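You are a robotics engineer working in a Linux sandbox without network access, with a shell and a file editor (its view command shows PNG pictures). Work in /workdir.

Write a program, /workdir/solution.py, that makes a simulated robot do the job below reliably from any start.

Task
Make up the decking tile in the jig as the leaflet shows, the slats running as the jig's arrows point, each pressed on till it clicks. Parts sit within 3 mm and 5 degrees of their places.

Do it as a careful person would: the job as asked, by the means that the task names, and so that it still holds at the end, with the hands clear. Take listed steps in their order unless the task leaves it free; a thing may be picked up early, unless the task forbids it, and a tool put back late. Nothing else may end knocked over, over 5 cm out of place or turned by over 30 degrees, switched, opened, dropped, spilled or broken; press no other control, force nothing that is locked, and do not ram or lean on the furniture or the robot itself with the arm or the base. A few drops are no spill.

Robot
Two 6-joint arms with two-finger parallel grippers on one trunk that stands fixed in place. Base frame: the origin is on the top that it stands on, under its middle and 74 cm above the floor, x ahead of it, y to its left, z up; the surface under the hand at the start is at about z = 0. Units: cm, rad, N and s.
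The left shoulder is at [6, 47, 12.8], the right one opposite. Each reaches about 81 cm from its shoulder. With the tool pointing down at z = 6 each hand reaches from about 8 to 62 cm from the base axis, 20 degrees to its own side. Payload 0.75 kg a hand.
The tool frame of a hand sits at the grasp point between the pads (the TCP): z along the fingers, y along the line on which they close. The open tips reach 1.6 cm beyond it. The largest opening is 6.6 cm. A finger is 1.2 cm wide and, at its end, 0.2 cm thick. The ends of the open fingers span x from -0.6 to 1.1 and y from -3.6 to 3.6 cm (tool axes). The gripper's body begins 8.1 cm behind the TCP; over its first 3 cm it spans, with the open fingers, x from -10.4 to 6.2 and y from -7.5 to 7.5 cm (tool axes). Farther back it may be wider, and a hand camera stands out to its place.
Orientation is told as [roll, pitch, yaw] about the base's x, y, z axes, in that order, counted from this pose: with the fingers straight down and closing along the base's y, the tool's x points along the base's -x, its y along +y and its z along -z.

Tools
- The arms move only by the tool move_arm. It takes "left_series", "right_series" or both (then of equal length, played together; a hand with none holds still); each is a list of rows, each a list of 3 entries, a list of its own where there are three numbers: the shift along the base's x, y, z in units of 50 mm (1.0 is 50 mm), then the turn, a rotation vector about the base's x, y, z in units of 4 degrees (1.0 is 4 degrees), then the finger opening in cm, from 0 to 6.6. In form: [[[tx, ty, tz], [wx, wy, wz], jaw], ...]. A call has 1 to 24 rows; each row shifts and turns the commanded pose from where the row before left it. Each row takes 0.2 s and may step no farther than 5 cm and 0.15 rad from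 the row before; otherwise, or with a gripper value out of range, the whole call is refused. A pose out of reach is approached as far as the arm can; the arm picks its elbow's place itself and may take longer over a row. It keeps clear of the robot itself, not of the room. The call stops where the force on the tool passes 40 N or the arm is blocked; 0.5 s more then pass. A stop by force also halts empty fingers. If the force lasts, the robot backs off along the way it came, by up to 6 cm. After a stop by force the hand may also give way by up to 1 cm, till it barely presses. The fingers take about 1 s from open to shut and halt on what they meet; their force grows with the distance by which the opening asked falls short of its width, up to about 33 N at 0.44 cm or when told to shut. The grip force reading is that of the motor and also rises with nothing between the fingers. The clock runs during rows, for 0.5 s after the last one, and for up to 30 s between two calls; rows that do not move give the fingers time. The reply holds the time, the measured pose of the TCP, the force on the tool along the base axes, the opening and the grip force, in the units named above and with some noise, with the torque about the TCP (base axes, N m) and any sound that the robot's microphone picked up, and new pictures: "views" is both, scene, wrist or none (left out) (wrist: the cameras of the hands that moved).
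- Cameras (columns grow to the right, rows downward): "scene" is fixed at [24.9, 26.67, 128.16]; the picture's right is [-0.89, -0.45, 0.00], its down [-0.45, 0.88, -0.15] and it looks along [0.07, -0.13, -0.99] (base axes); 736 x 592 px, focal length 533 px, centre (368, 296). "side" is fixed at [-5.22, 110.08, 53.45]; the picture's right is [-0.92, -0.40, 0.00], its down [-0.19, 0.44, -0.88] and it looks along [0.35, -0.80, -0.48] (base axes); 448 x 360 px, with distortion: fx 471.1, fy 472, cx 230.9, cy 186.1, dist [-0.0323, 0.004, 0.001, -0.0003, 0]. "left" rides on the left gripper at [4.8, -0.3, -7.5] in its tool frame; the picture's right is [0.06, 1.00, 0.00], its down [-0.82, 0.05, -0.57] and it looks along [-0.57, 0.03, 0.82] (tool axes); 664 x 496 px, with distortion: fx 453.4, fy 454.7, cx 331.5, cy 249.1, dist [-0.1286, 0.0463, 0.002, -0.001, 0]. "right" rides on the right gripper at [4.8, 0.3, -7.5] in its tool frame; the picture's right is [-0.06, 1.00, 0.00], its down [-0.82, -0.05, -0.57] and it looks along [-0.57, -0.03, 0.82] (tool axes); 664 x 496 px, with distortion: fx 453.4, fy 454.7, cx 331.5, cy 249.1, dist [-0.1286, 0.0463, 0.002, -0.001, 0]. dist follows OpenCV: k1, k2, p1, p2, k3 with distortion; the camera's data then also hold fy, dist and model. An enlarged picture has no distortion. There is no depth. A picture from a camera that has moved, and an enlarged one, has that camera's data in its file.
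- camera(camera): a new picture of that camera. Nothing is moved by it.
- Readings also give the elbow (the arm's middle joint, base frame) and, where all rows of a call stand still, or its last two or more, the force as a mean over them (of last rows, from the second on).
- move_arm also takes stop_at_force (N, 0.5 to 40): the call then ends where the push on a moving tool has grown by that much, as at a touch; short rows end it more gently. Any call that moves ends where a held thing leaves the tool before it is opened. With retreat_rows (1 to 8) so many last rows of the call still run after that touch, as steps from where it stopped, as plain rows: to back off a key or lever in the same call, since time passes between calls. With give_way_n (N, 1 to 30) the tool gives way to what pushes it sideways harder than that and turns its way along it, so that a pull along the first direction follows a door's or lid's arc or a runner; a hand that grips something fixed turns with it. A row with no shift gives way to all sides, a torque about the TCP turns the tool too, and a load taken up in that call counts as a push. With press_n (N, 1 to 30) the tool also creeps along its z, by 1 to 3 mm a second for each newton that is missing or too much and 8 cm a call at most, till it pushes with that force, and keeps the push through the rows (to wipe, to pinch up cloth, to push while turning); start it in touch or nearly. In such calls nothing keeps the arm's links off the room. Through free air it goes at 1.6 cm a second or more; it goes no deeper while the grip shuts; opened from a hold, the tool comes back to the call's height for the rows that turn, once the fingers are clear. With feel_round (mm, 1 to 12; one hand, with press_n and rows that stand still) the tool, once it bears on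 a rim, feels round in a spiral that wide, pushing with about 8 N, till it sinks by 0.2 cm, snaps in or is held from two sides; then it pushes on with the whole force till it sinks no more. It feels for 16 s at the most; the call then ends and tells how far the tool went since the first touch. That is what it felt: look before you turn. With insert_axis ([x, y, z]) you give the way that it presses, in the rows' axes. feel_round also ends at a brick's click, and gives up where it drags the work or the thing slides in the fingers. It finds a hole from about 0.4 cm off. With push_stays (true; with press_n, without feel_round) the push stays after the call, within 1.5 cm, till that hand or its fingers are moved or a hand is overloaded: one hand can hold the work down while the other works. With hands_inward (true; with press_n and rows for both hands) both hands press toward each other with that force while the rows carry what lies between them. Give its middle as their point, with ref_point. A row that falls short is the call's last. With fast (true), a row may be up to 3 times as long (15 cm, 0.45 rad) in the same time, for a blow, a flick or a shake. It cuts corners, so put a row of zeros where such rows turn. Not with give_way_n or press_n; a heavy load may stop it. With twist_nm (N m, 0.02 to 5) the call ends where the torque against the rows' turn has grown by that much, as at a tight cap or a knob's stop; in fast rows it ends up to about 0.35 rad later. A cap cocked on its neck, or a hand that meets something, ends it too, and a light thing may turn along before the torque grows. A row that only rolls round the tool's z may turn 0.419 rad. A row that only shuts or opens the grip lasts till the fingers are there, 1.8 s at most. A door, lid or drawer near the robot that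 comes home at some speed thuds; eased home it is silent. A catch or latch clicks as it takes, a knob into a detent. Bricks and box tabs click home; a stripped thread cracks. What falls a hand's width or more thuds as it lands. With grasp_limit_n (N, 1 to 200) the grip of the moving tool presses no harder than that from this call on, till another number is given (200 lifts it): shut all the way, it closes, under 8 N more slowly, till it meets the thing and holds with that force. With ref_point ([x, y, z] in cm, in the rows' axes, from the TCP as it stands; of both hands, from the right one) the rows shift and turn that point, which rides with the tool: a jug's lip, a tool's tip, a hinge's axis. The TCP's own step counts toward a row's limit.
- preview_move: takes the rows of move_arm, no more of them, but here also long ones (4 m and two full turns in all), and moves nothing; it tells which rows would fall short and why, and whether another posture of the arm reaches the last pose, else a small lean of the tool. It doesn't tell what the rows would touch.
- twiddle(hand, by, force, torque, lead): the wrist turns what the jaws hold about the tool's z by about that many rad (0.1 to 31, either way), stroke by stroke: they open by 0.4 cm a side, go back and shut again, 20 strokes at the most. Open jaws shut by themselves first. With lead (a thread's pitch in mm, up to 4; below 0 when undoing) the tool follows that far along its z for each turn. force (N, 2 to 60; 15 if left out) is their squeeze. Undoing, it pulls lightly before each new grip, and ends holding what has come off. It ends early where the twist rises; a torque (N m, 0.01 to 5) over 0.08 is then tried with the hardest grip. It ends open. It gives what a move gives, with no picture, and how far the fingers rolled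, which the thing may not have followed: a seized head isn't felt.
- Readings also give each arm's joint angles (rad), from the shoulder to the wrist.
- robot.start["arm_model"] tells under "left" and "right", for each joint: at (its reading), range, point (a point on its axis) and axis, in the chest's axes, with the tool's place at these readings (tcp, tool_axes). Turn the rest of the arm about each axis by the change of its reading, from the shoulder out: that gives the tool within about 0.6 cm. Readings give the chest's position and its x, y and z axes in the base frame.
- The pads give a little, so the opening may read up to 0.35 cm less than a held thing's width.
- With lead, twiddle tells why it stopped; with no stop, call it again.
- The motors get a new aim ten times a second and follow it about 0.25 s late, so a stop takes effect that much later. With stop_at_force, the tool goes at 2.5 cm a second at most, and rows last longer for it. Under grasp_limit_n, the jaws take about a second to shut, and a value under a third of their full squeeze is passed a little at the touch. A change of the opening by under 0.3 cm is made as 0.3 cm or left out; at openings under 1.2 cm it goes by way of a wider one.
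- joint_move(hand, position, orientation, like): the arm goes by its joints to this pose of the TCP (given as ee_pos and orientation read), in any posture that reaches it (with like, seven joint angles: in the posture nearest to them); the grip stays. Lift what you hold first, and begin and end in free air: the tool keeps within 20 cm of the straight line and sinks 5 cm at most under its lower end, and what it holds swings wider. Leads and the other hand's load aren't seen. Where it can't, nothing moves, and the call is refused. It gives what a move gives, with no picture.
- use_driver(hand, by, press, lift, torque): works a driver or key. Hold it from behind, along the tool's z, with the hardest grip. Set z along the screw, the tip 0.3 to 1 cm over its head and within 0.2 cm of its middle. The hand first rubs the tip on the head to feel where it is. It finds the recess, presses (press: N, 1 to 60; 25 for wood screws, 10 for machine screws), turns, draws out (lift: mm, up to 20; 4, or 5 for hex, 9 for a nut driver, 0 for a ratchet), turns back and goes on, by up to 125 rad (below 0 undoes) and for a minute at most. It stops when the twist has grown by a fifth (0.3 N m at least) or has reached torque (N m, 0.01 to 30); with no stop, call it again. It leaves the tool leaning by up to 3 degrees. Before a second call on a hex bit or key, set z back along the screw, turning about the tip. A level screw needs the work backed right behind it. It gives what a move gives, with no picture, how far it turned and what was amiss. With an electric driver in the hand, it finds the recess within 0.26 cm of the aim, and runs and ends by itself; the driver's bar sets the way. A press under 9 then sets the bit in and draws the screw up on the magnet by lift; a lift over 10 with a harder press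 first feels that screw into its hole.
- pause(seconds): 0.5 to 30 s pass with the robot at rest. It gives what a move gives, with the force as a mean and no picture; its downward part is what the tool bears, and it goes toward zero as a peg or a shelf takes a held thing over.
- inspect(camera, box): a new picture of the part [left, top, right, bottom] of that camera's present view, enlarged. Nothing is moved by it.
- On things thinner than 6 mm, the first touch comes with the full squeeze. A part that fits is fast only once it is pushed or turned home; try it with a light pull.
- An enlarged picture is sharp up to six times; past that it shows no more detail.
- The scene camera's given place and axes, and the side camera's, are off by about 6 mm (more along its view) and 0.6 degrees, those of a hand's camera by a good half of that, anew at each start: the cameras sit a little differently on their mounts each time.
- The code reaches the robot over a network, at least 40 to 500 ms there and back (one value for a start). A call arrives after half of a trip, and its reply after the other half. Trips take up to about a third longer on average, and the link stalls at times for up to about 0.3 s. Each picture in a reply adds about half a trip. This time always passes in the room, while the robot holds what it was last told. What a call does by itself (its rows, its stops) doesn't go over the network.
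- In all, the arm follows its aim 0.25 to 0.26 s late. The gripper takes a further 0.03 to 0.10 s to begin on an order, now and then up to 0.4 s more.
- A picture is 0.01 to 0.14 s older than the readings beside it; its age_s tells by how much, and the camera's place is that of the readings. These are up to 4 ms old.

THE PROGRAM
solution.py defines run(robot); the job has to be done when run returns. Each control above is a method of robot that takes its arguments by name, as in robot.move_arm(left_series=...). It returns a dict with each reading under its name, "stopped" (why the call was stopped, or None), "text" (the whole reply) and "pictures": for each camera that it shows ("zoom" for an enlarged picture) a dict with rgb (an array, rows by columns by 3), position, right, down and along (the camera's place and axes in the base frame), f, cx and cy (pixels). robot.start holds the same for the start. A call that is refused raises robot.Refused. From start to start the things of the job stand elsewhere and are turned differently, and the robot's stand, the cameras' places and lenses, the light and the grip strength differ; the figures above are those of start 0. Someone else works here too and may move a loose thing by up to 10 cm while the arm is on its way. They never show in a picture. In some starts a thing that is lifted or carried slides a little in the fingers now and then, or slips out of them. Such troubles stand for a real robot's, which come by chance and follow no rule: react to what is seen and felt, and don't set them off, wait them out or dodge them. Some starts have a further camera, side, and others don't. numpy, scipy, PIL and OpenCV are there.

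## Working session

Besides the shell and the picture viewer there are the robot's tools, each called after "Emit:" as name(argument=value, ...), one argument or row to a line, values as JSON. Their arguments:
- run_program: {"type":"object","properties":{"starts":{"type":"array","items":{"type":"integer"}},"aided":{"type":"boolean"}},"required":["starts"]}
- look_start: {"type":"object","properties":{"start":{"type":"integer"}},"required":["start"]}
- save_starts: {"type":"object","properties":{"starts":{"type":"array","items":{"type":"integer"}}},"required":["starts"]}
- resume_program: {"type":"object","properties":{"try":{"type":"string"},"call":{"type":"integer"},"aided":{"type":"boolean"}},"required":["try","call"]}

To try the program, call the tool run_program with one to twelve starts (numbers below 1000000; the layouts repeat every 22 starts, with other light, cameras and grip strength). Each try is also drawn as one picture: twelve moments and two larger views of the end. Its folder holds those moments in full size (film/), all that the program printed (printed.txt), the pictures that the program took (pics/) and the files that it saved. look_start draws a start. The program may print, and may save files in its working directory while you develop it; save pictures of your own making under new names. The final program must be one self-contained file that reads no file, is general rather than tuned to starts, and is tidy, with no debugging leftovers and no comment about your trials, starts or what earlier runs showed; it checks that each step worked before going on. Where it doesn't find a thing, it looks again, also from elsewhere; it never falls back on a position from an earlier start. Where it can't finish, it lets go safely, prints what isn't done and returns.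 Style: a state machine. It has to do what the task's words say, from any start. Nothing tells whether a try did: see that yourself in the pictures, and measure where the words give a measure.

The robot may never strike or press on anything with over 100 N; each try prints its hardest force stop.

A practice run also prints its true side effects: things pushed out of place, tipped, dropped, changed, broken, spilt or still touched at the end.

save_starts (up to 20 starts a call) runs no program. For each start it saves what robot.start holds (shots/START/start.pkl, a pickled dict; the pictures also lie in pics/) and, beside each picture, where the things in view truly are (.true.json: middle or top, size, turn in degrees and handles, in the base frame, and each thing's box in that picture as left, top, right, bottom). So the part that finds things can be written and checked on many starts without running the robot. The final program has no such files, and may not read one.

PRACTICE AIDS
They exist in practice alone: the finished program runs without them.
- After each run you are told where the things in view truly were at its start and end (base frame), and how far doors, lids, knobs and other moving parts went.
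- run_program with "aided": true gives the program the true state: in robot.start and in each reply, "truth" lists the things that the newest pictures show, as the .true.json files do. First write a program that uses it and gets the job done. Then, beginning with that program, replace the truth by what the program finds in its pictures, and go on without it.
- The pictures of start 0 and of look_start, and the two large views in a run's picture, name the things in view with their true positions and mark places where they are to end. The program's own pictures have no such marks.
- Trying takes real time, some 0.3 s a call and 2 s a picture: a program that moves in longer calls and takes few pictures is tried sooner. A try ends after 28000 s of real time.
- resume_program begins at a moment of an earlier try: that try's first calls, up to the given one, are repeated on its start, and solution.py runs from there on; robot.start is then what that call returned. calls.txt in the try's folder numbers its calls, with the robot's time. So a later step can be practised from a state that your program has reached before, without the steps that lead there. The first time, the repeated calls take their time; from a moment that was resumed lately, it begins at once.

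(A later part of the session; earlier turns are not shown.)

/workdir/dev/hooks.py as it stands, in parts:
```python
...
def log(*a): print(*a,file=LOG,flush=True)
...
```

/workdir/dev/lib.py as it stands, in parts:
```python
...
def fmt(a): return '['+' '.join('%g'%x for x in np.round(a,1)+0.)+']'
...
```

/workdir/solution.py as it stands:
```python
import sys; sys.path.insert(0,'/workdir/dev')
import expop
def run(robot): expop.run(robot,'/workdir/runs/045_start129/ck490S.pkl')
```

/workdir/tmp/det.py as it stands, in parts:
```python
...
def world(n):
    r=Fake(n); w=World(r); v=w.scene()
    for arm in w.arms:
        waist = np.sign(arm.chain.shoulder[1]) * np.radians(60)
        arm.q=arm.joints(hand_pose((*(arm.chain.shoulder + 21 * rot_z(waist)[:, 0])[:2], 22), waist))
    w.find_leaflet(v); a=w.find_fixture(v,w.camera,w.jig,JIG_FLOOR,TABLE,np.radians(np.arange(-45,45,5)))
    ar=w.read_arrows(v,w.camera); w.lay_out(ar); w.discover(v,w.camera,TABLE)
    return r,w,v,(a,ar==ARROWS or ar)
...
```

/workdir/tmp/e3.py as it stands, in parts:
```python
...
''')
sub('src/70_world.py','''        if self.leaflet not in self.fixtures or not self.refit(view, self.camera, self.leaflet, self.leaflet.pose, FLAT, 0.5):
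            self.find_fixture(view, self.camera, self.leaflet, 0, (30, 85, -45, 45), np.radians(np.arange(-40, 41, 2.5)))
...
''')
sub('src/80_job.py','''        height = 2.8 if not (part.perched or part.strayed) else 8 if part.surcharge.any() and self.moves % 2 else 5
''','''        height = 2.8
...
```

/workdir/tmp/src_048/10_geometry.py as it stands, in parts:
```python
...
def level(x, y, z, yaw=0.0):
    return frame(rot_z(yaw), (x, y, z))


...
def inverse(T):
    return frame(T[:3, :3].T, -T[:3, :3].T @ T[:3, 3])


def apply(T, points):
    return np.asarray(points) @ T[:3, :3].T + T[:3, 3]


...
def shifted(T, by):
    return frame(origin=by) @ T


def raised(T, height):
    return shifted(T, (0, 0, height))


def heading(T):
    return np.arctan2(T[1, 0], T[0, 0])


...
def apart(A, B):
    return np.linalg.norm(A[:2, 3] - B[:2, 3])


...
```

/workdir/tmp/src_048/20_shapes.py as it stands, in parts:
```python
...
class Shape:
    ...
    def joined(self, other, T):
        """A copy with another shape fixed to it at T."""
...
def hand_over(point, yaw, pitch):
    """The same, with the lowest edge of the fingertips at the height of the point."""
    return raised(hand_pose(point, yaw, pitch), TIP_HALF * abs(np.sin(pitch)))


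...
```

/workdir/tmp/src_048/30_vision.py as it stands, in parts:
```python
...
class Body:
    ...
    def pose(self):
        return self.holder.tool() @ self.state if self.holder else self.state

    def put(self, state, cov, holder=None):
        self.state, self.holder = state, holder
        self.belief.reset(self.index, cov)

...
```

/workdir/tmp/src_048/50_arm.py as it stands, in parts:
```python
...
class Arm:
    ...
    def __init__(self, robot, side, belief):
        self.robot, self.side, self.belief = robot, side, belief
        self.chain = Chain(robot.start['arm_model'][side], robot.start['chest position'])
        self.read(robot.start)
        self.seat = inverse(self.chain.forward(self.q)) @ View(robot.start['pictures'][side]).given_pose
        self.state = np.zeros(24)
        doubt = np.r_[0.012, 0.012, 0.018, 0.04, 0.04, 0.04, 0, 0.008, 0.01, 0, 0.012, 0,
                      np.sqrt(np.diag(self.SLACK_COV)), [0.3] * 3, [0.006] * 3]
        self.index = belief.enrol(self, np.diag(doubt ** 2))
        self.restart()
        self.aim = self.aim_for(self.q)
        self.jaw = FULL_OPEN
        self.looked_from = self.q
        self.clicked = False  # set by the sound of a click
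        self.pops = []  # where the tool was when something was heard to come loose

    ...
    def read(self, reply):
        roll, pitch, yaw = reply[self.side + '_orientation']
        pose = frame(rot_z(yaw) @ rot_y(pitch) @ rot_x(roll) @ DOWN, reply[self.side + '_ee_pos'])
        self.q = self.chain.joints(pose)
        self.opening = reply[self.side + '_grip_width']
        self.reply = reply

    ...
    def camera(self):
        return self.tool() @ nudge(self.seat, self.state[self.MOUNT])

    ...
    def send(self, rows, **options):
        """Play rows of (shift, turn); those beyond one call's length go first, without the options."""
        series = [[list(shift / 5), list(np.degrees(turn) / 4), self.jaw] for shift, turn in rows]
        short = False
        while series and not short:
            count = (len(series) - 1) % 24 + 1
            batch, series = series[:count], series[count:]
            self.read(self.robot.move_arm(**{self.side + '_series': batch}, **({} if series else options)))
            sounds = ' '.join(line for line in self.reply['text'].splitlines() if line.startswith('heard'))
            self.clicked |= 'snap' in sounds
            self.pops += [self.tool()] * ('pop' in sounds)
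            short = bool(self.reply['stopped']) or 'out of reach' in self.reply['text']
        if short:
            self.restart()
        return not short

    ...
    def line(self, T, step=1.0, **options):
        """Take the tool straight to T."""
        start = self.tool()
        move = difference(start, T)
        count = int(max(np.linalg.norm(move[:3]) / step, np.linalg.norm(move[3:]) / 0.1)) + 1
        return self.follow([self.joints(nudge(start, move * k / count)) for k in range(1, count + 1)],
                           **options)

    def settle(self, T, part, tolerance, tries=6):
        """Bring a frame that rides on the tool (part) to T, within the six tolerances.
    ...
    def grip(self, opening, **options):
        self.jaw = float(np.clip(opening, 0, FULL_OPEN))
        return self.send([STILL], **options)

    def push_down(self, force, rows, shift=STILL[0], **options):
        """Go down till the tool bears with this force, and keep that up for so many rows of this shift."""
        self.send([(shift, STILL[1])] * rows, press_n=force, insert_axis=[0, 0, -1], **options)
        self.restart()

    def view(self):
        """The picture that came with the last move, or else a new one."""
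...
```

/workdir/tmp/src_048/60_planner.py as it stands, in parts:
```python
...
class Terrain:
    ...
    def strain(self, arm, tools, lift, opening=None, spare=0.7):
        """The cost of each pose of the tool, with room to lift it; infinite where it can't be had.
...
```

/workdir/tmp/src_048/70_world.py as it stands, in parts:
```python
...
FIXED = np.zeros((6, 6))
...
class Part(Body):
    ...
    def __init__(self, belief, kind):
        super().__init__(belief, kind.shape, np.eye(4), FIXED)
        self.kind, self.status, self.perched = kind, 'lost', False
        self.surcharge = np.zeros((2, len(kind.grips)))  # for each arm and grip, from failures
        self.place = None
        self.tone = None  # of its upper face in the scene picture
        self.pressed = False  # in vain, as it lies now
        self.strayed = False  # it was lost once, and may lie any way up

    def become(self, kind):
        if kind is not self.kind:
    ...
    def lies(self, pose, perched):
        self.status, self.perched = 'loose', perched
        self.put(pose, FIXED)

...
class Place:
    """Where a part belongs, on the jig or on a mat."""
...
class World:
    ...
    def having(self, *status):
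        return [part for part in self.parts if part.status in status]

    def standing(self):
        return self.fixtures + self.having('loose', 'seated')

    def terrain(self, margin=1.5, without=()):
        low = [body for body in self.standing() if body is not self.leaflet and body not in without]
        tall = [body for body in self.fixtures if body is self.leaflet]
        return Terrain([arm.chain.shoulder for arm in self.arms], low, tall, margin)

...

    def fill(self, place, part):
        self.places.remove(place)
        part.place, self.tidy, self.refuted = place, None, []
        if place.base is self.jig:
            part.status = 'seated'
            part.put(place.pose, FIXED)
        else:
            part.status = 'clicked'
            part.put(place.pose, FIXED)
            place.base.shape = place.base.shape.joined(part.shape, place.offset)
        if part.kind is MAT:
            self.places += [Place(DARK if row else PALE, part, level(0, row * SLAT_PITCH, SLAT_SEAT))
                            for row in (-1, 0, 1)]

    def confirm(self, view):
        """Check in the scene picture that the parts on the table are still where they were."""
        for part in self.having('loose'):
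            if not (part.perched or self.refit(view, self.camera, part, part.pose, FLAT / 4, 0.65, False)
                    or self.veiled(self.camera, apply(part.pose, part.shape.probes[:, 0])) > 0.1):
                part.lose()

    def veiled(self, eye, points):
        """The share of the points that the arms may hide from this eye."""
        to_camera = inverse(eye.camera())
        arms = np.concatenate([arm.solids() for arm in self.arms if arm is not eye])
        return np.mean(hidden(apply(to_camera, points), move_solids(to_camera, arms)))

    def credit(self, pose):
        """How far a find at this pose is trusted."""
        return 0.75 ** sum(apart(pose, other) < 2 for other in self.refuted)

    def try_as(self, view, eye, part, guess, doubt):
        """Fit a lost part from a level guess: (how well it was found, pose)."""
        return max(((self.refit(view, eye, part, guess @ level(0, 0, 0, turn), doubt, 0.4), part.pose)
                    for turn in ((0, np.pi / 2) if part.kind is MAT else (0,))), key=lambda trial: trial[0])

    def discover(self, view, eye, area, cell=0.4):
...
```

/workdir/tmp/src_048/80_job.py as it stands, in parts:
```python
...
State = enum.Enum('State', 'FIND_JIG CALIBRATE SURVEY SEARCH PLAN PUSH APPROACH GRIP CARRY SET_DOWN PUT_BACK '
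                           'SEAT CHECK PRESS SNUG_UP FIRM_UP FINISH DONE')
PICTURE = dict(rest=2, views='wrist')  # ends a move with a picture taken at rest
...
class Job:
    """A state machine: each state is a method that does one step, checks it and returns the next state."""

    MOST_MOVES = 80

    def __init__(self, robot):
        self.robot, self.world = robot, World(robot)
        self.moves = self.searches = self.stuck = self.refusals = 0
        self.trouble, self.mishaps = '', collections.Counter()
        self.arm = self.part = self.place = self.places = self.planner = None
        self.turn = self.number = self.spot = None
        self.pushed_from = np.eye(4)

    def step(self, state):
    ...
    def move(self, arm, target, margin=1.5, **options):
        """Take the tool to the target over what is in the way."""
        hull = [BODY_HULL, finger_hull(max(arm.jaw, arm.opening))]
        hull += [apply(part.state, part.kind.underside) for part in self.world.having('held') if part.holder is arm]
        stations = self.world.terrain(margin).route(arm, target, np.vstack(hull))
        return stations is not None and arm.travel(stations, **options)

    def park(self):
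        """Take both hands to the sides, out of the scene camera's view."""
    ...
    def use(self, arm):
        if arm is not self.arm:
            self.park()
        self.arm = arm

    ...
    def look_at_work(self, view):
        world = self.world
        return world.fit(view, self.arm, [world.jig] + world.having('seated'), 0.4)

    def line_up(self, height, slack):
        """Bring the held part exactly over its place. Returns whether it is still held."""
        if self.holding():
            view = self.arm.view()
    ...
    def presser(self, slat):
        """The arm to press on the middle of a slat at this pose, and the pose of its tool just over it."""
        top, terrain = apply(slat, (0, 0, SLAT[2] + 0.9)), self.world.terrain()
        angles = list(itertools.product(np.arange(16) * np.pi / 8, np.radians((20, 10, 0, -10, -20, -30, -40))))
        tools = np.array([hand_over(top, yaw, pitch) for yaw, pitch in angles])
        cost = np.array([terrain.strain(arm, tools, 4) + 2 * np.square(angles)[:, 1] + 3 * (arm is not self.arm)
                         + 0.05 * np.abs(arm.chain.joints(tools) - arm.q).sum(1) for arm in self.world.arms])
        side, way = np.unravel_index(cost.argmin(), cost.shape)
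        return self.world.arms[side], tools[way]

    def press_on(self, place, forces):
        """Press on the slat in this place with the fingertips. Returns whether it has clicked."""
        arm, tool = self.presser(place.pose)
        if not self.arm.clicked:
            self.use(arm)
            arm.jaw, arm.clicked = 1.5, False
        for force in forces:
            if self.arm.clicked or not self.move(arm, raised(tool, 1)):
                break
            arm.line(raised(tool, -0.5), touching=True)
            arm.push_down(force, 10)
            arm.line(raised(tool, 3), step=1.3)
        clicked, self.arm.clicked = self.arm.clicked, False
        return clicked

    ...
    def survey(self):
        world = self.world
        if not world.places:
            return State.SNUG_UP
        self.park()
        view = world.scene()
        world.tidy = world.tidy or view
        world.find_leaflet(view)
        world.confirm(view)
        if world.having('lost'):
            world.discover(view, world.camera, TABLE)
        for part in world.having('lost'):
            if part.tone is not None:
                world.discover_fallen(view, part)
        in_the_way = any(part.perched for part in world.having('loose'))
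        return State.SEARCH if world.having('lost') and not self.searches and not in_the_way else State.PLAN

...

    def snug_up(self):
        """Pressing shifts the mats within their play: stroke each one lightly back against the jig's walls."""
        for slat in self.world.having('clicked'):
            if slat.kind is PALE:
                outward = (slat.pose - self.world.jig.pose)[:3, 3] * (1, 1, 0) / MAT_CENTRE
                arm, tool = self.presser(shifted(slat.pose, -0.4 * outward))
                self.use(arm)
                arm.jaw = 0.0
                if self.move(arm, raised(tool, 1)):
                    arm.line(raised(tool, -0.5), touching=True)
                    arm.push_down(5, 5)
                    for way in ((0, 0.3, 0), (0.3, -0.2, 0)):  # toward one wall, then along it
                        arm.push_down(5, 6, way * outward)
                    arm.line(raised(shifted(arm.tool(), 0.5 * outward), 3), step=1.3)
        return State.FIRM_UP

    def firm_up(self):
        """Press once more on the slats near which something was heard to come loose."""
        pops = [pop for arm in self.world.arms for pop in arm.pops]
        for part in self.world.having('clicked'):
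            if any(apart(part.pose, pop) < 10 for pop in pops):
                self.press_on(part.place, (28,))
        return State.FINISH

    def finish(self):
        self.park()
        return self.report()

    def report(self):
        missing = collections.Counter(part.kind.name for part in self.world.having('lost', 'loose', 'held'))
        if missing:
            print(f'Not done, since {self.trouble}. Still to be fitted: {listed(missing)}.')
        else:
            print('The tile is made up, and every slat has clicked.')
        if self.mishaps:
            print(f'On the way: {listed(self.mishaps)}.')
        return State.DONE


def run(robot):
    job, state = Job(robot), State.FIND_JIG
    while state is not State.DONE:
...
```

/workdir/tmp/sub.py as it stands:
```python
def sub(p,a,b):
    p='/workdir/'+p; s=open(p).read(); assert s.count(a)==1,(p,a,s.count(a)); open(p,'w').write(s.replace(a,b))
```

```bash
cd /workdir && for d in runs/03[458]_*/ runs/04[015]_*/; do f=$d/log.txt; [ -f $f ] && echo -n "$(grep -o 'heard:.*' $f | grep -o snap | wc -l)/$(grep -o 'heard:.*' $f | grep -o pop | wc -l) "; done; echo; cat runs/*/log.txt | grep -o 'heard:.*' | sed 's/ the .* tool went.*//' | sort | uniq -c | sort -rn | head -20; sed -n 80,200p dev/hooks.py; cat dev/dev.sh; cat dev/lib.py
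```

```text
12/0 12/0 12/0 12/0 12/0 12/0 12/0 12/0 12/0 12/0 12/0 12/0 12/0 12/0 12/0 12/0 12/0 0/0 0/0 0/0 0/0 0/0 0/0 0/0 0/0 0/0 0/0 12/0 12/0 12/0 12/0 12/0 12/0 12/0 12/0 12/0 12/0 
    616 heard: snap
      3 heard: pop, pop
      2 heard: pop
      1 heard: pop, pop, pop
    return r
World.place_under=under
_stroke=Pusher.stroke
def stroke(s,*a):
    r=_stroke(s,*a); pose=s.pose
    log('  >> push',fmt(show(pose)),*([r[0].side,'pitch',pitch(r[1]),'yaw',round(np.degrees(heading(r[1]@frame(DOWN)))),'from',fmt(apply(r[1],TIP)),'to',fmt(apply(r[2],TIP))] if r else ['NONE']))
    return r
Pusher.stroke=stroke
_poises=World.poises
def poises(s,*a):
    N['quiet']=1; r=list(_poises(s,*a)); N['quiet']=0
    log('    poises',*['%.2f%s'%(m,'S' if k is k.upright.on_side else '')+fmt(show(p)) for m,k,p in sorted(r,key=lambda t:-t[0])[:3]])
    if max(t[0] for t in r)<.8: save_state(s.robot,(N['job'],a[0]),'po%d.pkl'%s.robot.n)
    return r
World.poises=poises
_carry=Job.carry
def carry(j):
    rng=N['rng']; p,a=j.part,j.arm
    if rng.random()>=N['drop']*(1 if p.kind in (PALE,DARK) else .5) or p.kind is not p.kind.upright or N.get('last') is p: return _carry(j)
    N['last']=p; g=inverse(p.state); w=j.world
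    pose=j.planner.deliver(a,g,p.pose,0)[0][1]; hull=np.vstack([BODY_HULL,finger_hull(4),apply(p.state,p.kind.underside)])
    st=w.terrain().route(a,raised(pose,p.kind.hover)@g,hull)
    if not st: return _carry(j)
    d=np.array([np.abs((a.tool(q)@p.state)[:2,3]-w.jig.pose[:2,3]).max() for q in st]); k=rng.choice(len(st),p=(lambda x:x/x.sum())(np.where(d<19,1,.25)))
    a.travel(st[:k+1]); roll=0
    if p.kind in (PALE,DARK) and rng.random()<N['roll']:
        roll=rng.choice([-1,1])*rng.uniform(.7,1.2); T=raised(p.pose,2.5)@frame(rot_x(roll))@g
        if np.isfinite(w.terrain().strain(a,T[None],0)[0]): a.line(raised(a.tool(),2.5)); a.travel([a.joints(T)])
        else: roll=0
    log('  >> DROP',name(w,p),fmt(show(p.pose))); a.grip(6.6); a.line(backed_off(a.tool(),3))
    return j.dropped()
Job.carry=carry
def pitch(G): return round(np.degrees(np.arccos(-G[2,2])))*(1 if G[2,0]>0 else -1)
def last_ck():
    st=os.getcwd().split('start')[-1]; d=sorted(glob.glob('/workdir/runs/0[34][15]_start'+st))[-1]
    return max(glob.glob(d+'/ck*S.pkl'),key=lambda f:int(f.split('ck')[-1][:-5]))
def run(robot,resume=None,stop=None,first=None,odd=2,drop=0,roll=.5):
    N.update(drop=drop,roll=roll,rng=np.random.default_rng(sum(map(ord,os.getcwd()))))
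    R=Rec(robot); t0=time.time()
    if resume: job,state,R.n=load_state(R,resume); state=State[first or state]
    else: job,state=Job(R),State.FIND_JIG
    N['job']=job; w=job.world; w.__dict__.setdefault('refuted',[]); job.__dict__.setdefault('mishaps',collections.Counter())
    while state is not State.DONE:
        if state in (State.SURVEY,State.PLAN):
            for a in w.arms: a.reply={**a.reply,'pictures':{}}
            save_state(R,(job,state.name,R.n),'ck%d%s.pkl'%(R.n,state.name[0]))
            if (stop and stop(job,state)) or odd<=0: break
        log(state.name,'#%d t=%d call=%d sim=%d'%(R.n,time.time()-t0,N['call'],max(a.reply['time_s'] for a in w.arms)))
        before=N['state']=state
        try: state=job.step(state)
        except Exception: log(traceback.format_exc()); raise
        if before is State.CALIBRATE: log('  jig',show(w.jig.pose),*['\n  '+a.side+fmt(a.state[:12]*1e3)+fmt(mm(a.state[18:])) for a in w.arms])
        if before is State.SURVEY and w.having('lost'): log('  LOST',[name(w,p) for p in w.having('lost')])
        if before is State.PLAN and state is State.APPROACH:
            G=job.part.kind.grips[job.number]; log('  ==',name(w,job.part),fmt(show(job.part.pose)),job.arm.side,'pitch',pitch(G),'off',fmt(apply(G,TIP)),'PERCHED' if job.part.perched else '')
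        if before is State.GRIP and state is State.CARRY: log('    in hand',fmt(mm(difference(inverse(job.part.kind.grips[job.number]),job.part.state@job.turn))))
        if before is State.CARRY and state.name in ('SEAT','SET_DOWN'): log('    to',fmt(show(job.goal())))
        if (before.name,state.name) in {('APPROACH','SURVEY'),('GRIP','SURVEY'),('CARRY','SURVEY'),('SEAT','SURVEY'),('CHECK','PLAN'),('PRESS','PLAN'),('GRIP','PLAN')} or state.name in ('SEARCH','PUT_BACK') or (before.name in('CHECK','SET_DOWN') and job.part.status=='lost'):
            log('  !!',before.name,'->',state.name); print('!!',before.name,state.name,R.n); odd-=1
    print('moves',job.moves,'calls',R.n,'real',int(time.time()-t0))
_line0=Arm.line
def line0(s,T,*a,**k):
    r=_line0(s,T,*a,**k)
    if N.get('state') is State.PUSH: log('    line to',fmt(apply(T,TIP)),'at',fmt(apply(s.tool(),TIP)),s.reply[s.side+'_wrist_force'],'#%d'%s.robot.n,r)
    return r
Arm.line=line0
_move0=Job.move
def move0(s,arm,T,*a,**k):
    r=_move0(s,arm,T,*a,**k)
    if N.get('state') is State.PUSH: log('    move to',fmt(apply(T,TIP)),'at',fmt(apply(arm.tool(),TIP)),'#%d'%s.robot.n,r)
    return r
Job.move=move0
#!/bin/bash
# usage: dev.sh "kwargs for hooks.run"
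printf "import sys; sys.path.insert(0,'/workdir/dev')\nimport hooks\ndef run(robot): hooks.run(robot, $1)\n" > /workdir/solution.py
import glob,sys,pickle,time,os
for _f in sorted(glob.glob('/workdir/src/*.py')): exec(compile(open(_f).read(),_f,'exec'))
np.set_printoptions(precision=2,suppress=True,linewidth=200)
def overlay(view,eye,bodies,others=(),g=.65):
    im=(255*(view.rgb/255.)**g).astype('u1'); e=Edges(view,eye,list(bodies),list(others))
    if len(e.pixels):
        pl,st=view.steps_across(e.pixels,e.normals,e.hues,8); _,m=nearest_steps(pl,st,np.zeros(len(pl)),1.2)
        for u,k in zip(e.pixels,m): cv2.circle(im,(int(u[0]*8),int(u[1]*8)),8,(0,255,0) if k>.25 else (255,0,255),-1,cv2.LINE_AA,3)
    return im
def montage(ims,nc,sc,name='/workdir/tmp/a.png'):
    ims=[cv2.resize(i,(int(664*sc),int(496*sc)),interpolation=cv2.INTER_AREA) for i in ims]
    while len(ims)%nc: ims.append(ims[0]*0)
    cv2.imwrite(name,np.vstack([np.hstack(ims[k:k+nc]) for k in range(0,len(ims),nc)])[...,::-1])
ARROWS={(1,1):0,(-1,-1):0,(1,-1):np.pi/2,(-1,1):np.pi/2}
def mm(d): return np.round(np.r_[d[:3]*10,np.degrees(d[3:])],1)
def show(T): return np.round(np.r_[T[:3,3],np.degrees([heading(T),lean(T)])],2)
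def fmt(a): return '['+' '.join('%g'%x for x in np.round(a,1)+0.)+']'
def save_state(robot,obj,name):
    class P(pickle.Pickler):
        def persistent_id(s,o):
            if o is robot: return 'robot'
            if isinstance(o,Kind): return o.name+('' if o is o.upright else '/on_back' if o is o.upright.on_back else '/on_side')
            if isinstance(o,Planner): return 'planner'
    with open(name,'wb') as f: P(f).dump(obj)
def load_state(robot,name):
    class U(pickle.Unpickler):
        def persistent_load(s,i): return {'robot':robot,'planner':None,**{k.name:k for k in KINDS},**{k.name+'/'+v:getattr(k,v) for k in (PALE,DARK) for v in ('on_back','on_side')}}[i]
    return U(open(name,'rb')).load()

NAMES={'joiner':'corner joiner','mat':'tile mat','pale slat':'pale slat','dark slat':'dark slat'}
def true_pose(truth,body):
    k=body.kind; c=apply(body.pose,(0,0,1.1 if k is MAT else .9)); c=[(np.linalg.norm(t['centre']-c),t) for t in truth if t['name']==NAMES[k.name]]
    if not c: return None
    d,t=min(c,key=lambda o:o[0])
    if d>2.5: return None
    yaw=heading(body.pose)+wrap(np.radians(t['yaw'])-heading(body.pose),2*np.pi/k.shape.symmetry)
    return level(*t['centre'][:2],t['centre'][2]-(1.1 if k is MAT else .9),yaw)
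def true_error(j):
    tr=j.arm.reply.get('truth')
    if not tr or j.place is None or j.place.base is j.world.jig: return None
    if isinstance(tr,dict): tr=tr['things']
    A,B=true_pose(tr,j.place.base),true_pose(tr,j.part)
    if A is None or B is None: return None
    D=A@j.place.offset@j.turn; d=difference(D,B); R=rot_z(heading(j.arm.tool()@frame(DOWN))).T@D[:3,:3]
    return np.r_[10*R@d[:3],np.degrees(d[5])]
```

```bash
cd /workdir && sed -n 1,205p src/60_planner.py; grep -h "pressed" runs/053_start129/log.txt | cut -c1-120 | head -20
```

```text
# ---------------------------------------------------------------- planning

class Terrain:
    """Height maps of what stands on the table: exact, with a tight margin, and with a wide one.

    Tall things get the wide margin in both.
    """

    CELL, CORNER, SIZE = 0.25, np.array([-30.0, -95.0]), np.array([500, 760])

    def __init__(self, shoulders, low, tall, margin):
        low, high = self.draw(low), self.draw(tall)
        posts = [((0, 0), 3, 4.8), ((0, 0), 99, 2.6)]  # the mast, then the arms' bases
        for shoulder in shoulders:
            posts += [(shoulder[:2], 1.5, 10), (shoulder[:2], 18, 9.3)]
        for centre, height, radius in posts:
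            cv2.circle(high, self.cell(np.array(centre))[::-1].tolist(), int(radius / self.CELL), height, -1)
        self.exact = np.maximum(low, high)
        self.tight = np.maximum(self.widen(low, self.CELL), self.widen(high, margin))
        self.wide = self.widen(self.exact, margin)

    def cell(self, points):
        return np.clip(((points[..., :2] - self.CORNER) / self.CELL + 0.5).astype(int), 0, self.SIZE - 1)

    def widen(self, heights, margin):
        size = 2 * round(margin / self.CELL) + 1
        return cv2.dilate(heights, cv2.getStructuringElement(cv2.MORPH_ELLIPSE, (size, size)))

    def draw(self, bodies):
        heights = np.zeros(self.SIZE, 'f4')
        for body in bodies:
            outline, solids = apply(body.pose, body.shape.points), body.solids().astype('f4')
            (i0, j0), (i1, j1) = self.cell(outline.min(0) - 2), self.cell(outline.max(0) + 2)
            xy = (np.mgrid[i0:i1, j0:j1].transpose(1, 2, 0) * self.CELL + self.CORNER).astype('f4')
            for planes in solids:
                slope = np.where(np.abs(planes[:, 2]) < 1e-6, 1e-6, planes[:, 2])
                z = (planes[:, 3] - xy @ planes[:, :2].T) / slope
                top, bottom = z[..., slope > 0].min(-1), z[..., slope < 0].max(-1)
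                heights[i0:i1, j0:j1] = np.maximum(heights[i0:i1, j0:j1], np.where(top > bottom, top, 0))
        return heights

    def height(self, layer, points):
        cells = self.cell(points)
        return layer[cells[..., 0], cells[..., 1]]

    def gap(self, layer, poses, hull):
        """For each pose, the least height of the hull's points over the layer."""
        points = apply_each(poses, hull)
        return (points[..., 2] - self.height(layer, points)).min(-1)

    def free_spots(self, underside, symmetry):
        """Poses on the table at which a part has room."""
        yaws = np.arange(0, 2 * np.pi / symmetry - 0.01, np.pi / 8)
        spots = levels(*np.meshgrid(np.arange(5, 65, 2.5), np.arange(-45, 46, 2.5), yaws, indexing='ij'))
        return spots[self.gap(self.wide, spots, underside) > -0.1]

    def strain(self, arm, tools, lift, opening=None, spare=0.7):
        """The cost of each pose of the tool, with room to lift it; infinite where it can't be had.

        The fingers are minded if their opening is given.
        """
        reach, play, mast = np.minimum(arm.chain.margins(tools), arm.chain.margins(raised(tools, lift)))
        cost = penalty(reach - spare, 4.5) + 0.5 * penalty(play - 0.1, 0.25) + 0.5 * penalty(mast, 3)
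        free = np.isfinite(cost)
        poses = tools[free]
        crowding = (0.5 * penalty(self.gap(self.tight, poses, BODY_HULL) - 0.3, 1.5)
                    + 0.3 * (self.gap(self.wide, poses, BODY_HULL) < 0))
        if opening is not None:
            crowding += np.where(self.gap(self.tight, poses, finger_hull(opening - 0.6)) < -0.05, np.inf, 0)
            crowding += 0.6 * (self.gap(self.tight, poses, finger_hull(opening + 0.3)) < -0.05)
        cost[free] += crowding
        return cost

    def route(self, arm, target, hull):
        """Readings that take the tool to the target, if need be by way of an upright pose; or None."""
        chain, start = arm.chain, arm.tool()
        waist = chain.joints(np.array([start, target]))[:, 0].mean().clip(-0.9, 0.9)
        upright = hand_pose((*(chain.shoulder + 30 * rot_z(waist)[:, 0])[:2], 16), waist)
        for stops in ((start, target), (start, upright, target)):
            legs = [self.leg(chain, A, B, hull) for A, B in zip(stops, stops[1:])]
            if all(legs):
                return [arm.joints(T) for leg in legs for T in leg]
        return None

    def leg(self, chain, origin, target, hull):
        """Poses of the tool from the origin to the target, low over what is in the way; or None."""

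        def describe(T):
            x, y, _ = chain.wrist(T)
            waist, yaw = np.arctan2(y, x), heading(T @ frame(DOWN))
            tilt = rotation_vector(rot_z(-yaw) @ T[:3, :3] @ DOWN)
            return np.r_[waist, np.hypot(x, y), apply(T, TIP)[2], wrap(yaw - waist), tilt]

        def compose(waist, radius, height, yaw, *tilt):
            R = rot_z(waist + yaw) @ rotation(tilt) @ DOWN
            x, y, _ = chain.shoulder + radius * rot_z(waist)[:, 0] + chain.hand * R[:, 2]
            return frame(R, (x, y, height - R[2] @ TIP))

        start, end = describe(origin), describe(target)
        change = np.abs(end - start)
        length = np.hypot(change[0] * max(start[1], end[1]), change[1]) + 12 * change[3:].sum()
        t = np.linspace(0, 1, int(length / 3) + 3)
        distance = np.abs(t - t[:, None]) * max(length, 3)
        ceiling = np.maximum(self.wide, MAT_THICK + PIN_HEIGHT)  # a part may have been moved anywhere
        best, least = None, np.inf
        for (early, late), tuck, arch in itertools.product(((0, 1), (0, 0.5), (0.5, 1)), (0, 4, 10, 20), (0, 8)):
            turn = np.clip((t - early) / (late - early), 0, 1)
            way = start + (end - start) * np.c_[t, t, t, turn, turn, turn, turn]
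            way[:, 1:3] += np.sin(np.pi * t)[:, None] * (-tuck, arch)
            poses = np.array([compose(*station) for station in way])
            need = np.maximum(1.2 - self.gap(ceiling, poses, hull), 0)
            need[[0, -1]] = np.maximum(-self.gap(self.tight, poses[[0, -1]], hull), 0).clip(0, 2)
            lift = (need - 0.7 * distance).max(1)
            poses[:, 2, 3] += lift
            reach, play, mast = np.array(chain.margins(poses))[:, 1:-1].min(1)
            cost = (0.02 * tuck + 0.1 * arch + 0.05 * (late - early < 1) + 0.1 * lift.max()
                    + penalty(reach - 0.4, 1.5) + penalty(play - 0.04, 0.2) + penalty(mast, 2))
            if cost < least:
                best, least = [*poses, target], cost
        return best

    def viewpoints(self, arm, point, distances):
        """The poses of the tool from which its camera looks at the point, the easiest first."""
        tools = []
        for yaw, pitch, distance in itertools.product(np.arange(16) * np.pi / 8, (-0.35, 0, 0.3), distances):
            camera = hand_pose((0, 0, 0), yaw, pitch) @ arm.seat
            tools.append(shifted(camera, point - distance * camera[:3, 2] - camera[:3, 3]) @ inverse(arm.seat))
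        tools = np.array(tools)
        cost = self.strain(arm, tools, 2) + penalty(self.gap(self.wide, tools, finger_hull(FULL_OPEN)) - 4, 2)
        order = np.argsort(cost)
        return list(tools[order[cost[order] < 1]])


class Planner:
    """How parts of one kind get to their places, if need be by way of free spots on the table."""

    LIFT = 2.6

    def __init__(self, terrain, arms, kind, places):
        self.terrain, self.arms, self.kind = terrain, arms, kind
        self.spots = terrain.free_spots(kind.underside, kind.shape.symmetry)
        if kind is kind.upright:
            self.goals = np.array([place.pose for place in places])
            self.surcharges = np.array([place.surcharge for place in places])
        else:  # its goal is to be tipped over, where it has ample room to land and is easy to fetch again
            landings = terrain.free_spots(kind.upright.underside * (1.4, 1.8, 1), 1)[::5]
            self.goals = landings @ kind.tipping
            self.surcharges = np.repeat(Planner(terrain, arms, kind.upright, places).hardship(landings)[:, None], 2, 1)
        at_spots = np.array([self.on_table(arm, self.spots, kind.grips).min(1) + kind.awkward for arm in arms])
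        at_goals = np.array([self.at_goals(arm, kind.grips).min(1) + 3 * kind.awkward for arm in arms])
        self.holding = at_goals.min(1)  # for each arm and grip, the cost of getting a held part home
        for _ in range(2):
            self.from_spots = 1 + (at_spots + self.holding[:, None]).min((0, 2))
            self.holding = np.minimum(self.holding, (1.5 * at_spots + self.from_spots[:, None]).min(1, initial=np.inf))

    def tools(self, poses, grips):
        """The tool's poses, by pose of the part, turn of its symmetry, and grip."""
        return poses[:, None, None] @ self.kind.turns[:, None] @ grips

    def on_table(self, arm, poses, grips, fingers=True):
        return self.terrain.strain(arm, self.tools(poses, grips), self.LIFT, self.kind.opening if fingers else None)

    def at_goals(self, arm, grips):
        cost = self.terrain.strain(arm, self.tools(self.goals, grips), self.kind.hover)
        return 2 * cost + self.surcharges[:, self.arms.index(arm), None, None]

    def fetching(self, poses, fingers=True):
        """The cost of getting a part home from each pose, by pose, arm, turn and grip."""
        cost = np.stack([self.on_table(arm, poses, self.kind.grips, fingers) for arm in self.arms], 1)
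        return cost + self.kind.awkward + self.holding[:, None]

    def pick(self, pose, surcharge, fingers):
        """The best way to take up a part at this pose: (cost, arm, turn, number of the grip)."""
        cost = self.fetching(pose[None], fingers)[0] + surcharge[:, None]
        side, turn, grip = np.unravel_index(cost.argmin(), cost.shape)
        return cost.min(), self.arms[side], self.kind.turns[turn], grip

    def deliver(self, arm, grip, origin, awkward):
        """Where a part that is held so goes next, the best first: (number of the goal or None, pose)."""
        at_goals = self.at_goals(arm, grip[None])[..., 0] + 3 * awkward
        on_table = 1.5 * (self.on_table(arm, self.spots, grip[None])[..., 0] + awkward)
        poses = np.concatenate([self.goals, self.spots])[:, None] @ self.kind.turns
        cost = np.concatenate([at_goals, on_table + np.minimum(self.from_spots, 50)[:, None]])
        cost += 0.002 * np.linalg.norm(poses[..., :2, 3] - origin[:2, 3], axis=-1)
        cost -= 0.03 * poses[..., :2, 0] @ origin[:2, 0]
        best = np.unravel_index(np.argsort(cost, None)[:12], cost.shape)
        return [(i if i < len(self.goals) else None, poses[i, j]) for i, j in zip(*best) if np.isfinite(cost[i, j])]

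    def hardship(self, poses):
        """For each pose of a part, the cost of fetching it, or else more the farther it is out of reach."""
        reach, play, mast = np.stack([arm.chain.margins(self.tools(poses, self.kind.grips)) for arm in self.arms], 2)
        lack = np.maximum(2 - reach, 0) + 6 * np.maximum(0.2 - play, 0) + np.maximum(-mast, 0)
        distance = np.min([np.linalg.norm(poses[:, :3, 3] - arm.chain.shoulder, axis=1) for arm in self.arms], 0)
        cost = np.minimum(self.fetching(poses).min((1, 2, 3)), 12)
        return cost + lack.min((1, 2, 3)) + 2 * np.maximum(distance - 64, 0) + 2 * np.maximum(-poses[:, 0, 3], 0)


class Pusher:
    """Plans a stroke of the shut fingers that slides a part toward where it can be gripped.

    The planner's terrain leaves the part out. A stroke is a row: x, y and yaw of the fingertips
    in the part's frame as it begins, their shift along x and y, and the number of their tilt.
    """

    pressed 8 [-124.5 -145.8 13.3] [1.4, -2.4, 7.8] False
    pressed 28 [-125.5 -166.9 18.4] [-4.1, 8.6, 29.3] True
    pressed 28 [-126.1 -209 18.5] [-3.0, 9.6, 29.7] False
    pressed 28 [-125.4 -132.1 23] [-0.9, 1.7, 30.9] False
    pressed 8 [20.7 -126.4 13.1] [1.8, -2.1, 9.7] False
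    pressed 28 [3 -166.9 18] [-3.4, 5.0, 31.9] True
    pressed 28 [-42.5 -167 18] [-6.3, 10.8, 28.9] False
    pressed 28 [40 -165.8 0.7] [-8.9, 12.4, 32.8] False
    pressed 8 [-144.9 -85.8 12.7] [-0.2, -0.8, 12.6] False
    pressed 28 [-122.6 -41.9 17.9] [-4.3, 6.4, 30.5] True
    pressed 28 [-165.3 -43.1 17.9] [-1.1, -0.1, 2.4] True
    pressed 28 [-83.2 -41.5 17.7] [-4.1, 8.2, 28.9] False
    pressed 8 [20 -60.9 13.2] [0.9, -2.6, 11.4] False
    pressed 28 [0.8 -39.8 18.1] [-9.0, 8.7, 27.8] True
    pressed 28 [-0.1 1 18.2] [-6.9, 6.8, 29.4] False
    pressed 28 [0.4 -82 18.4] [-7.4, 9.5, 29.6] True
```

```bash
cd /workdir && python - <<'E'
import re,glob,numpy as np
S=[];P={True:[],False:[]}
for f in sorted(glob.glob('runs/0[34]*/log.txt')):
    for l in open(f):
        m=re.match(r'\s+snug \w+ -?\d+ \[(\S+) (\S+) (\S+)\]',l)
        if m: S.append(float(m[3]))
        m=re.match(r'\s+pressed (\d+) \[(\S+) (\S+) (\S+)\].* (True|False)',l)
        if m and int(m[1])>20: P[m[5]=='True'].append(float(m[4]))
for n,a in (('snug',S),('click',P[True]),('no click',P[False])):
    print(n,len(a),np.percentile(a,[0,1,5,50,95,99,100]) if a else '')
print(sorted(P[False]))
E
```

```text
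snug 92 [32.1   32.1   32.2   32.9   34.345 34.709 34.8  ]
click 419 [15.8   16.6   17.1   18.    20.7   21.482 22.1  ]
no click 1 [23. 23. 23. 23. 23. 23. 23.]
[23.0]
```

```bash
cd /workdir/tmp && cat sub.py && cat > e.py <<'E'
import os; os.chdir('/workdir')
import sys; sys.path.insert(0,'tmp')
from sub import sub
A,W,J='src/50_arm.py','src/70_world.py','src/80_job.py'
sub(A,"""        self.pops = []  # where""","""        self.clicks = 0  # slats heard to click on, less those heard to come loose
        self.pops = []  # where""")
sub(A,"""            self.pops += [self.tool()]""","""            self.clicks += sounds.count('snap') - sounds.count('pop')
            self.pops += [self.tool()]""")
sub(W,"""        self.strayed = False  # it was lost once, and may lie any way up
""","""        self.strayed = False  # it was lost once, and may lie any way up
        self.withstood = 0  # how many pops had been heard when it was last tried for looseness
""")
sub(W,"""    def fill(self, place, part):
        self.places.remove(place)
        part.place, self.tidy, self.refuted = place, None, []
        if place.base is self.jig:
            part.status = 'seated'
            part.put(place.pose, FIXED)
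        else:
            part.status = 'clicked'
            part.put(place.pose, FIXED)
            place.base.shape = place.base.shape.joined(part.shape, place.offset)
        if part.kind is MAT:
            self.places += [Place(DARK if row else PALE, part, level(0, row * SLAT_PITCH, SLAT_SEAT))
                            for row in (-1, 0, 1)]
""","""    def fill(self, place, part):
        self.places.remove(place)
        part.place, self.tidy, self.refuted = place, None, []
        part.status = 'seated' if place.base is self.jig else 'clicked'
        part.put(place.pose, FIXED)
        self.join_slats()
        if part.kind is MAT:
            self.places += [Place(DARK if row else PALE, part, level(0, row * SLAT_PITCH, SLAT_SEAT))
                            for row in (-1, 0, 1)]

    def reopen(self, slat):
        \"\"\"The slat has left its pins, and its place is to be filled again.\"\"\"
        self.places.append(slat.place)
        slat.lies(slat.place.pose, True)
        self.join_slats()

    def join_slats(self):
        \"\"\"A mat and the slats that have clicked on to it are one body.\"\"\"
        for part in self.having('seated'):
            part.shape = part.kind.shape
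        for slat in self.having('clicked'):
            slat.place.base.shape = slat.place.base.shape.joined(slat.shape, slat.place.offset)

    def pops(self):
        return [pop for arm in self.arms for pop in arm.pops]

    def loosened(self):
        \"\"\"How many of the fitted slats have come loose again, going by the sounds.\"\"\"
        return len(self.having('clicked')) - sum(arm.clicks for arm in self.arms)

    def suspects(self):
        \"\"\"The slats that may be among those, the likeliest first.\"\"\"
        pops = self.pops()
        slats = [slat for slat in self.having('clicked') if self.loosened() > 0 and slat.withstood < len(pops)]
        return sorted(slats, key=lambda slat: min(apart(slat.pose, pop) for pop in pops))
""")
sub(J,"""    MOST_MOVES = 80
""","""    MOST_MOVES = 80
    STANDOFF = 0.9  # of the fingertips over a slat that they are to press on
""")
sub(J,"SLAT[2] + 0.9)), self.world.terrain()","SLAT[2] + self.STANDOFF)), self.world.terrain()")
sub(J,"""    def press_on(self, place, forces):""","""    def touch(self, slat):
        \"\"\"Set the shut fingers lightly on a slat at this pose. Returns how much higher it lies, or None.\"\"\"
        arm, tool = self.presser(slat)
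        self.use(arm)
        arm.jaw = 0.0
        if not self.move(arm, raised(tool, 1)):
            return None
        arm.line(raised(tool, -0.5), touching=True)
        arm.push_down(5, 5)
        return arm.tool()[2, 3] - tool[2, 3] + self.STANDOFF

    def press_on(self, place, forces):""")
sub(J,"""        world = self.world
        if not world.places:
            return State.SNUG_UP
""","""        world = self.world
        if world.suspects() and not any(part.perched or part.status == 'lost' for part in world.having('lost', 'loose')):
            return State.FIRM_UP
        if not world.places:
            return State.SNUG_UP
""")
s=open(J).read()
a=s.index("    def snug_up(self):"); b=s.index("    def finish(self):")
s=s[:a]+'''    def firm_up(self):
        """Feel for a slat that may have come loose: on its pins it is pressed again, and off them fitted afresh."""
        slat = self.world.suspects()[0]
        slat.withstood = len(self.world.pops())
        height = self.touch(slat.place.pose)
        self.arm.line(raised(self.arm.tool(), 2.5), step=1.3)
        self.arm.clicked = False
        if height is not None and abs(height) > 0.28:
            self.mishaps[f'a {slat.kind.name} was knocked off its pins'] += 1
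            self.world.reopen(slat)
        elif self.press_on(slat.place, (28, 30)):
            self.mishaps[f'a {slat.kind.name} came loose and was pressed on again'] += 1
        return State.SURVEY

    def snug_up(self):
        """Pressing shifts the mats within their play: stroke each one lightly back against the jig's walls."""
        for slat in self.world.having('clicked'):
            outward = (slat.pose - self.world.jig.pose)[:3, 3] * (1, 1, 0) / MAT_CENTRE
            if slat.kind is PALE and self.touch(shifted(slat.pose, -0.4 * outward)) is not None:
                for way in ((0, 0.3, 0), (0.3, -0.2, 0)):  # toward one wall, then along it
                    self.arm.push_down(5, 6, way * outward)
                self.arm.line(raised(shifted(self.arm.tool(), 0.5 * outward), 3), step=1.3)
        return State.SURVEY if self.world.suspects() else State.FINISH

'''+s[b:]
open(J,'w').write(s)
sub(J,"'SEAT CHECK PRESS SNUG_UP FIRM_UP FINISH DONE'","'SEAT CHECK PRESS FIRM_UP SNUG_UP FINISH DONE'")
sub(J,"""        else:
            print('The tile is made up, and every slat has clicked.')""","""        elif self.world.loosened() > 0:
            print(f'Not done: of the slats, {self.world.loosened()} came loose and did not click on again.')
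        else:
            print('The tile is made up, and every slat has clicked.')""")
E
python e.py; cd ..; awk 'length>120{print FILENAME": "FNR}' src/*.py; grep -n "def apart" -A3 src/10_geometry.py; grep -n "class Body" -A40 src/30_vision.py | head -70
```

```text
def sub(p,a,b):
    p='/workdir/'+p; s=open(p).read(); assert s.count(a)==1,(p,a,s.count(a)); open(p,'w').write(s.replace(a,b))
src/80_job.py: 268
108:def apart(A, B):
109-    return np.linalg.norm(A[:2, 3] - B[:2, 3])
110-
111-
181:class Body:
182-    """A rigid thing. Its state is its pose: in the base frame, or in the tool frame of its holder."""
183-
184-    def __init__(self, belief, shape, pose, cov):
185-        self.belief, self.shape = belief, shape
186-        self.state, self.holder = pose, None
187-        self.index = belief.enrol(self, cov)
188-
189-    @property
190-    def pose(self):
191-        return self.holder.tool() @ self.state if self.holder else self.state
192-
193-    def put(self, state, cov, holder=None):
194-        self.state, self.holder = state, holder
195-        self.belief.reset(self.index, cov)
196-
197-    def correct(self, step):
198-        self.state = nudge(self.state, step)
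199-
200-    def solids(self):
201-        return move_solids(self.pose, self.shape.solids)
202-
203-
204-class FixedCamera(Body):
205-    def camera(self):
206-        return self.state
207-
208-
209-class Edges:
210-    """The visible edge points of some bodies, and how they move across their edges with the state."""
211-
212-    def __init__(self, view, eye, bodies, others):
213-        to_camera = inverse(eye.camera())
214-        solids = np.concatenate(
215-            [view.masks] + [move_solids(to_camera, body.solids()) for body in bodies + others])
216-        eye_rates = self.rates(eye, bodies)
217-        first_edge = bodies[0].pose[:3, :3] @ bodies[0].shape.directions[0]
218-        columns = []
219-        for number, body in enumerate(bodies):
220-            T, shape = to_camera @ body.pose, body.shape
221-            seen = view.shows(apply(T, shape.points), solids)
```

```bash
cd /workdir/tmp && cat > e.py <<'E'
from sub import sub
A,W,J='src/50_arm.py','src/70_world.py','src/80_job.py'
sub(J,"not any(part.perched or part.status == 'lost' for part in world.having('lost', 'loose')):","not world.having('lost') and not world.cluttered():")
sub(J,"""        in_the_way = any(part.perched for part in world.having('loose'))
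        return State.SEARCH if world.having('lost') and not self.searches and not in_the_way else State.PLAN""","""        return State.SEARCH if world.having('lost') and not self.searches and not world.cluttered() else State.PLAN""")
sub(W,"""    def standing(self):""","""    def cluttered(self):
        return any(part.perched for part in self.having('loose'))

    def standing(self):""")
E
python e.py; cd ..; awk 'length>120{print FILENAME": "FNR}' src/*.py
cat > dev/expop.py <<'E'
"""prise slats loose on a (partly) finished tile, then let the state machine go on"""
import hooks
from hooks import *
def zs(j):
    r=j.robot.camera(camera='scene'); tr=r['truth']; tr=tr['things'] if isinstance(tr,dict) else tr; J=j.world.jig.pose[:2,3]
    return [(t['name'][:4],t['centre'],t['yaw']) for t in tr if np.abs(t['centre'][:2]-J).max()<19 and ((t['centre'][2]!=3.8 and 'slat' in t['name']) or ('mat' in t['name'] and t['centre'][2]!=2.5))]
def say(*a): print(*a); log(*a)
def prise(j,slat,u,side,opening):
    top=apply(slat.pose,(u,side*2.05,SLAT[2]+.9)); t=j.world.terrain()
    tools=np.array([hand_over(top,heading(slat.pose)+k*np.pi,np.radians(p)) for k in (0,1) for p in (0,-10,10,-20,20)])
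    cost=np.array([t.strain(a,tools,4)+.1*np.tile(np.arange(5),2) for a in j.world.arms]); s,w=np.unravel_index(cost.argmin(),cost.shape)
    if not np.isfinite(cost.min()): return 0
    arm,tool=j.world.arms[s],tools[w]; j.use(arm); arm.jaw=0.0; n=arm.clicks
    j.move(arm,raised(tool,1),**PICTURE); j.look_at_work(arm.view()); arm.settle(raised(tool,-.4),np.eye(4),(.2,.05,.2,.03,.03,.03),3)
    arm.line(raised(tool,-1.6),touching=True); arm.push_down(8,4)
    arm.grip(opening); o=arm.opening; arm.grip(0)
    arm.line(raised(tool,3),step=1.3)
    say('prise',fmt(slat.pose[:2,3]),u,side,'opened %.2f'%o,'loose',n-arm.clicks); j.park(); say(zs(j))
    return n-arm.clicks
_touch=Job.touch
def touch(j,T):
    h=_touch(j,T)
    if N['state'] is State.FIRM_UP: say('  touch',fmt(T[:2,3]),None if h is None else round(10*h,1))
    return h
Job.touch=touch
def arm_it(trials):
    """trials: list of (clicked count at which to prise, u, side, opening)"""
    _survey=Job.survey; trials=list(trials); rng=np.random.default_rng(sum(map(ord,os.getcwd())))
    def survey(j):
        w=j.world
        for a in w.arms: a.__dict__.setdefault('clicks',len(w.having('clicked')) if a is w.arms[0] else 0)
        for p in w.parts: p.__dict__.setdefault('withstood',0)
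        if trials and len(w.having('clicked'))>=trials[0][0] and not w.suspects() and not w.cluttered() and not w.having('lost'):
            say('STATE',zs(j),'loosened',w.loosened())
            _,u,side,o=trials.pop(0); darks=[p for p in w.having('clicked') if p.kind is DARK]
            d=darks[rng.integers(len(darks))]; pale=[p for p in w.having('clicked') if p.kind is PALE and p.place.base is d.place.base][0]
            side=np.sign(apply(inverse(pale.pose),d.pose[:3,3])[1]); prise(j,pale,u,side,o)
        return _survey(j)
    Job.survey=survey
E
cat > solution.py <<'E'
import sys; sys.path.insert(0,'/workdir/dev')
import expop, hooks
expop.arm_it([(12,-4.5,1,3.0),(12,0,1,2.0),(12,4,1,2.5),(12,2,1,4.0)])
def run(robot): hooks.run(robot,resume='/workdir/runs/045_start129/ck490S.pkl',odd=10)
E
```

```text
(no output)
```

Emit:
resume_program(
  try="045_start129",
  call=490,
  aided=true,
)

```text
start 129: the program crashed; ended at 1996 s after 410 calls; force stops 17, the hardest at 50 N; side effects: none; picture: runs/054_start129/film.png
truly, at the start (base frame, cm): corner joiner middle [51.7, 37.6, 0.9], turned 0.0 degrees; tile mat middle [23.0, 54.7, 1.1], turned -139.0 degrees; tile mat middle [-0.5, 25.9, 1.1], turned 53.0 degrees; tile mat middle [25.8, 35.5, 1.1], turned -86.0 degrees; tile mat middle [48.9, 50.4, 1.1], turned 8.0 degrees; dark slat middle [3.2, -11.8, 0.9], turned -2.0 degrees; pale slat middle [19.1, -33.3, 0.9], turned -98.0 degrees; dark slat middle [25.2, -28.1, 0.9], turned -92.0 degrees; dark slat middle [61.5, -28.0, 0.9], turned 90.0 degrees; pale slat middle [36.0, -12.5, 0.9], turned -106.0 degrees; dark slat middle [-2.2, -23.6, 0.9], turned -75.0 degrees; dark slat middle [16.2, -10.7, 0.9], turned -74.0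 degrees; pale slat middle [49.6, -22.4, 0.9], turned -2.0 degrees; dark slat middle [32.4, -29.0, 0.9], turned -99.0 degrees; dark slat middle [53.5, -32.2, 0.9], turned -92.0 degrees; pale slat middle [29.0, -10.5, 0.9], turned -88.0 degrees
truly, at the end (base frame, cm): tile mat middle [21.4, 16.3, 2.5], turned -90.0 degrees; tile mat middle [21.2, 3.6, 2.5], turned 180.0 degrees; tile mat middle [33.9, 3.6, 2.5], turned -90.0 degrees; tile mat middle [33.9, 16.1, 2.5], turned 0.0 degrees; dark slat middle [33.9, 12.0, 3.8], turned 0.0 degrees; pale slat middle [33.9, 16.1, 3.8], turned -180.0 degrees; dark slat middle [21.2, 7.7, 3.8], turned -180.0 degrees; dark slat middle [17.3, 16.3, 3.8], turned 90.0 degrees; pale slat middle [21.2, 3.6, 3.8], turned 180.0 degrees; dark slat middle [33.9, 20.2, 3.8], turned 180.0 degrees; dark slat middle [31.8, 61.4, 0.9], turned 47.0 degrees; pale slat middle [21.4, 16.3, 3.8], turned 90.0 degrees; dark slat middle [21.3, -1.6, 3.8], turned -165.0 degrees; dark slat middle [38.0, 3.6, 3.9], turned 90.0 degrees; pale slat middle [33.8, 3.6, 3.9], turned 90.0 degrees; dark slat middle [25.5, 16.3, 3.8], turned -90.0 degrees
STATE [] loosened 0
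prise [21.9 3.6] -4.5 -1.0 opened 2.88 loose 2
[('pale', [21.3, 3.9, 3.9], 179.0)]
  touch [21.8 -0.4] 0.7
  touch [21.7 3.7] 1.6
  touch [21.7 7.8] 0.5
  touch [30.2 3.8] 0.9
  touch [17.6 16.2] -0.0
  touch [21.7 16.2] 0.4
  touch [34.3 3.8] 1.1
  touch [25.8 16.3] 0.5
  touch [34.3 12.2] 0.6
  touch [38.4 3.8] 1.1
  touch [34.3 16.3] 1.0
  touch [34.3 20.4] 0.6
STATE [] loosened 1
prise [21.6 16.3] 0 -1.0 opened 0.00 loose 2
[('pale', [21.2, 16.1, 3.9], 90.0), ('dark', [25.2, 16.1, 3.9], -90.0)]
  touch [25.9 16.2] 1.2
  touch [21.8 16.2] 1.3
  touch [21.8 -0.4] 0.4
  touch [21.8 3.7] 0.5
  touch [17.7 16.2] -0.2
  touch [21.7 7.8] 0.4
  touch [34.3 16.3] 0.5
  touch [34.2 20.4] 0.5
  touch [34.3 12.2] 0.6
  touch [30.2 3.8] 0.6
  touch [34.3 3.8] 1.0
  touch [38.4 3.8] 1.0
STATE [] loosened 1
prise [34.4 3.7] 4 1.0 opened 2.00 loose 3
[('dark', [38.0, 3.6, 3.9], 90.0), ('pale', [33.8, 3.6, 3.9], 90.0)]
  touch [25.9 16.2] 15.6
!! PRESS PLAN 829
!! GRIP PLAN 836
!! PRESS PLAN 849
!! GRIP PLAN 857
!! PRESS PLAN 870
!! GRIP PLAN 877
!! PRESS PLAN 890
!! GRIP PLAN 900
Traceback (most recent call last):
  File "solution.py", line 4, in run
    def run(robot): hooks.run(robot,resume='/workdir/runs/045_start129/ck490S.pkl',odd=10)
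                    ~~~~~~~~~^^^^^^^^^^^^^^^^^^^^^^^^^^^^^^^^^^^^^^^^^^^^^^^^^^^^^^^^^^^^^
  File "/workdir/dev/hooks.py", line 129, in run
    try: state=job.step(state)
               ~~~~~~~~^^^^^^^
  File "/workdir/src/80_job.py", line 34, in step
    return getattr(self, state.name.lower())()
           ~~~~~~~~~~~~~~~~~~~~~~~~~~~~~~~~~^^
  File "/workdir/src/80_job.py", line 330, in push
    self.stuck = self.stuck + 1 if part.coincides(self.pushed_from, 0.4) else 0
                                                  ^^^^^^^^^^^^^^^^
AttributeError: 'Job' object has no attribute 'pushed_from'
```

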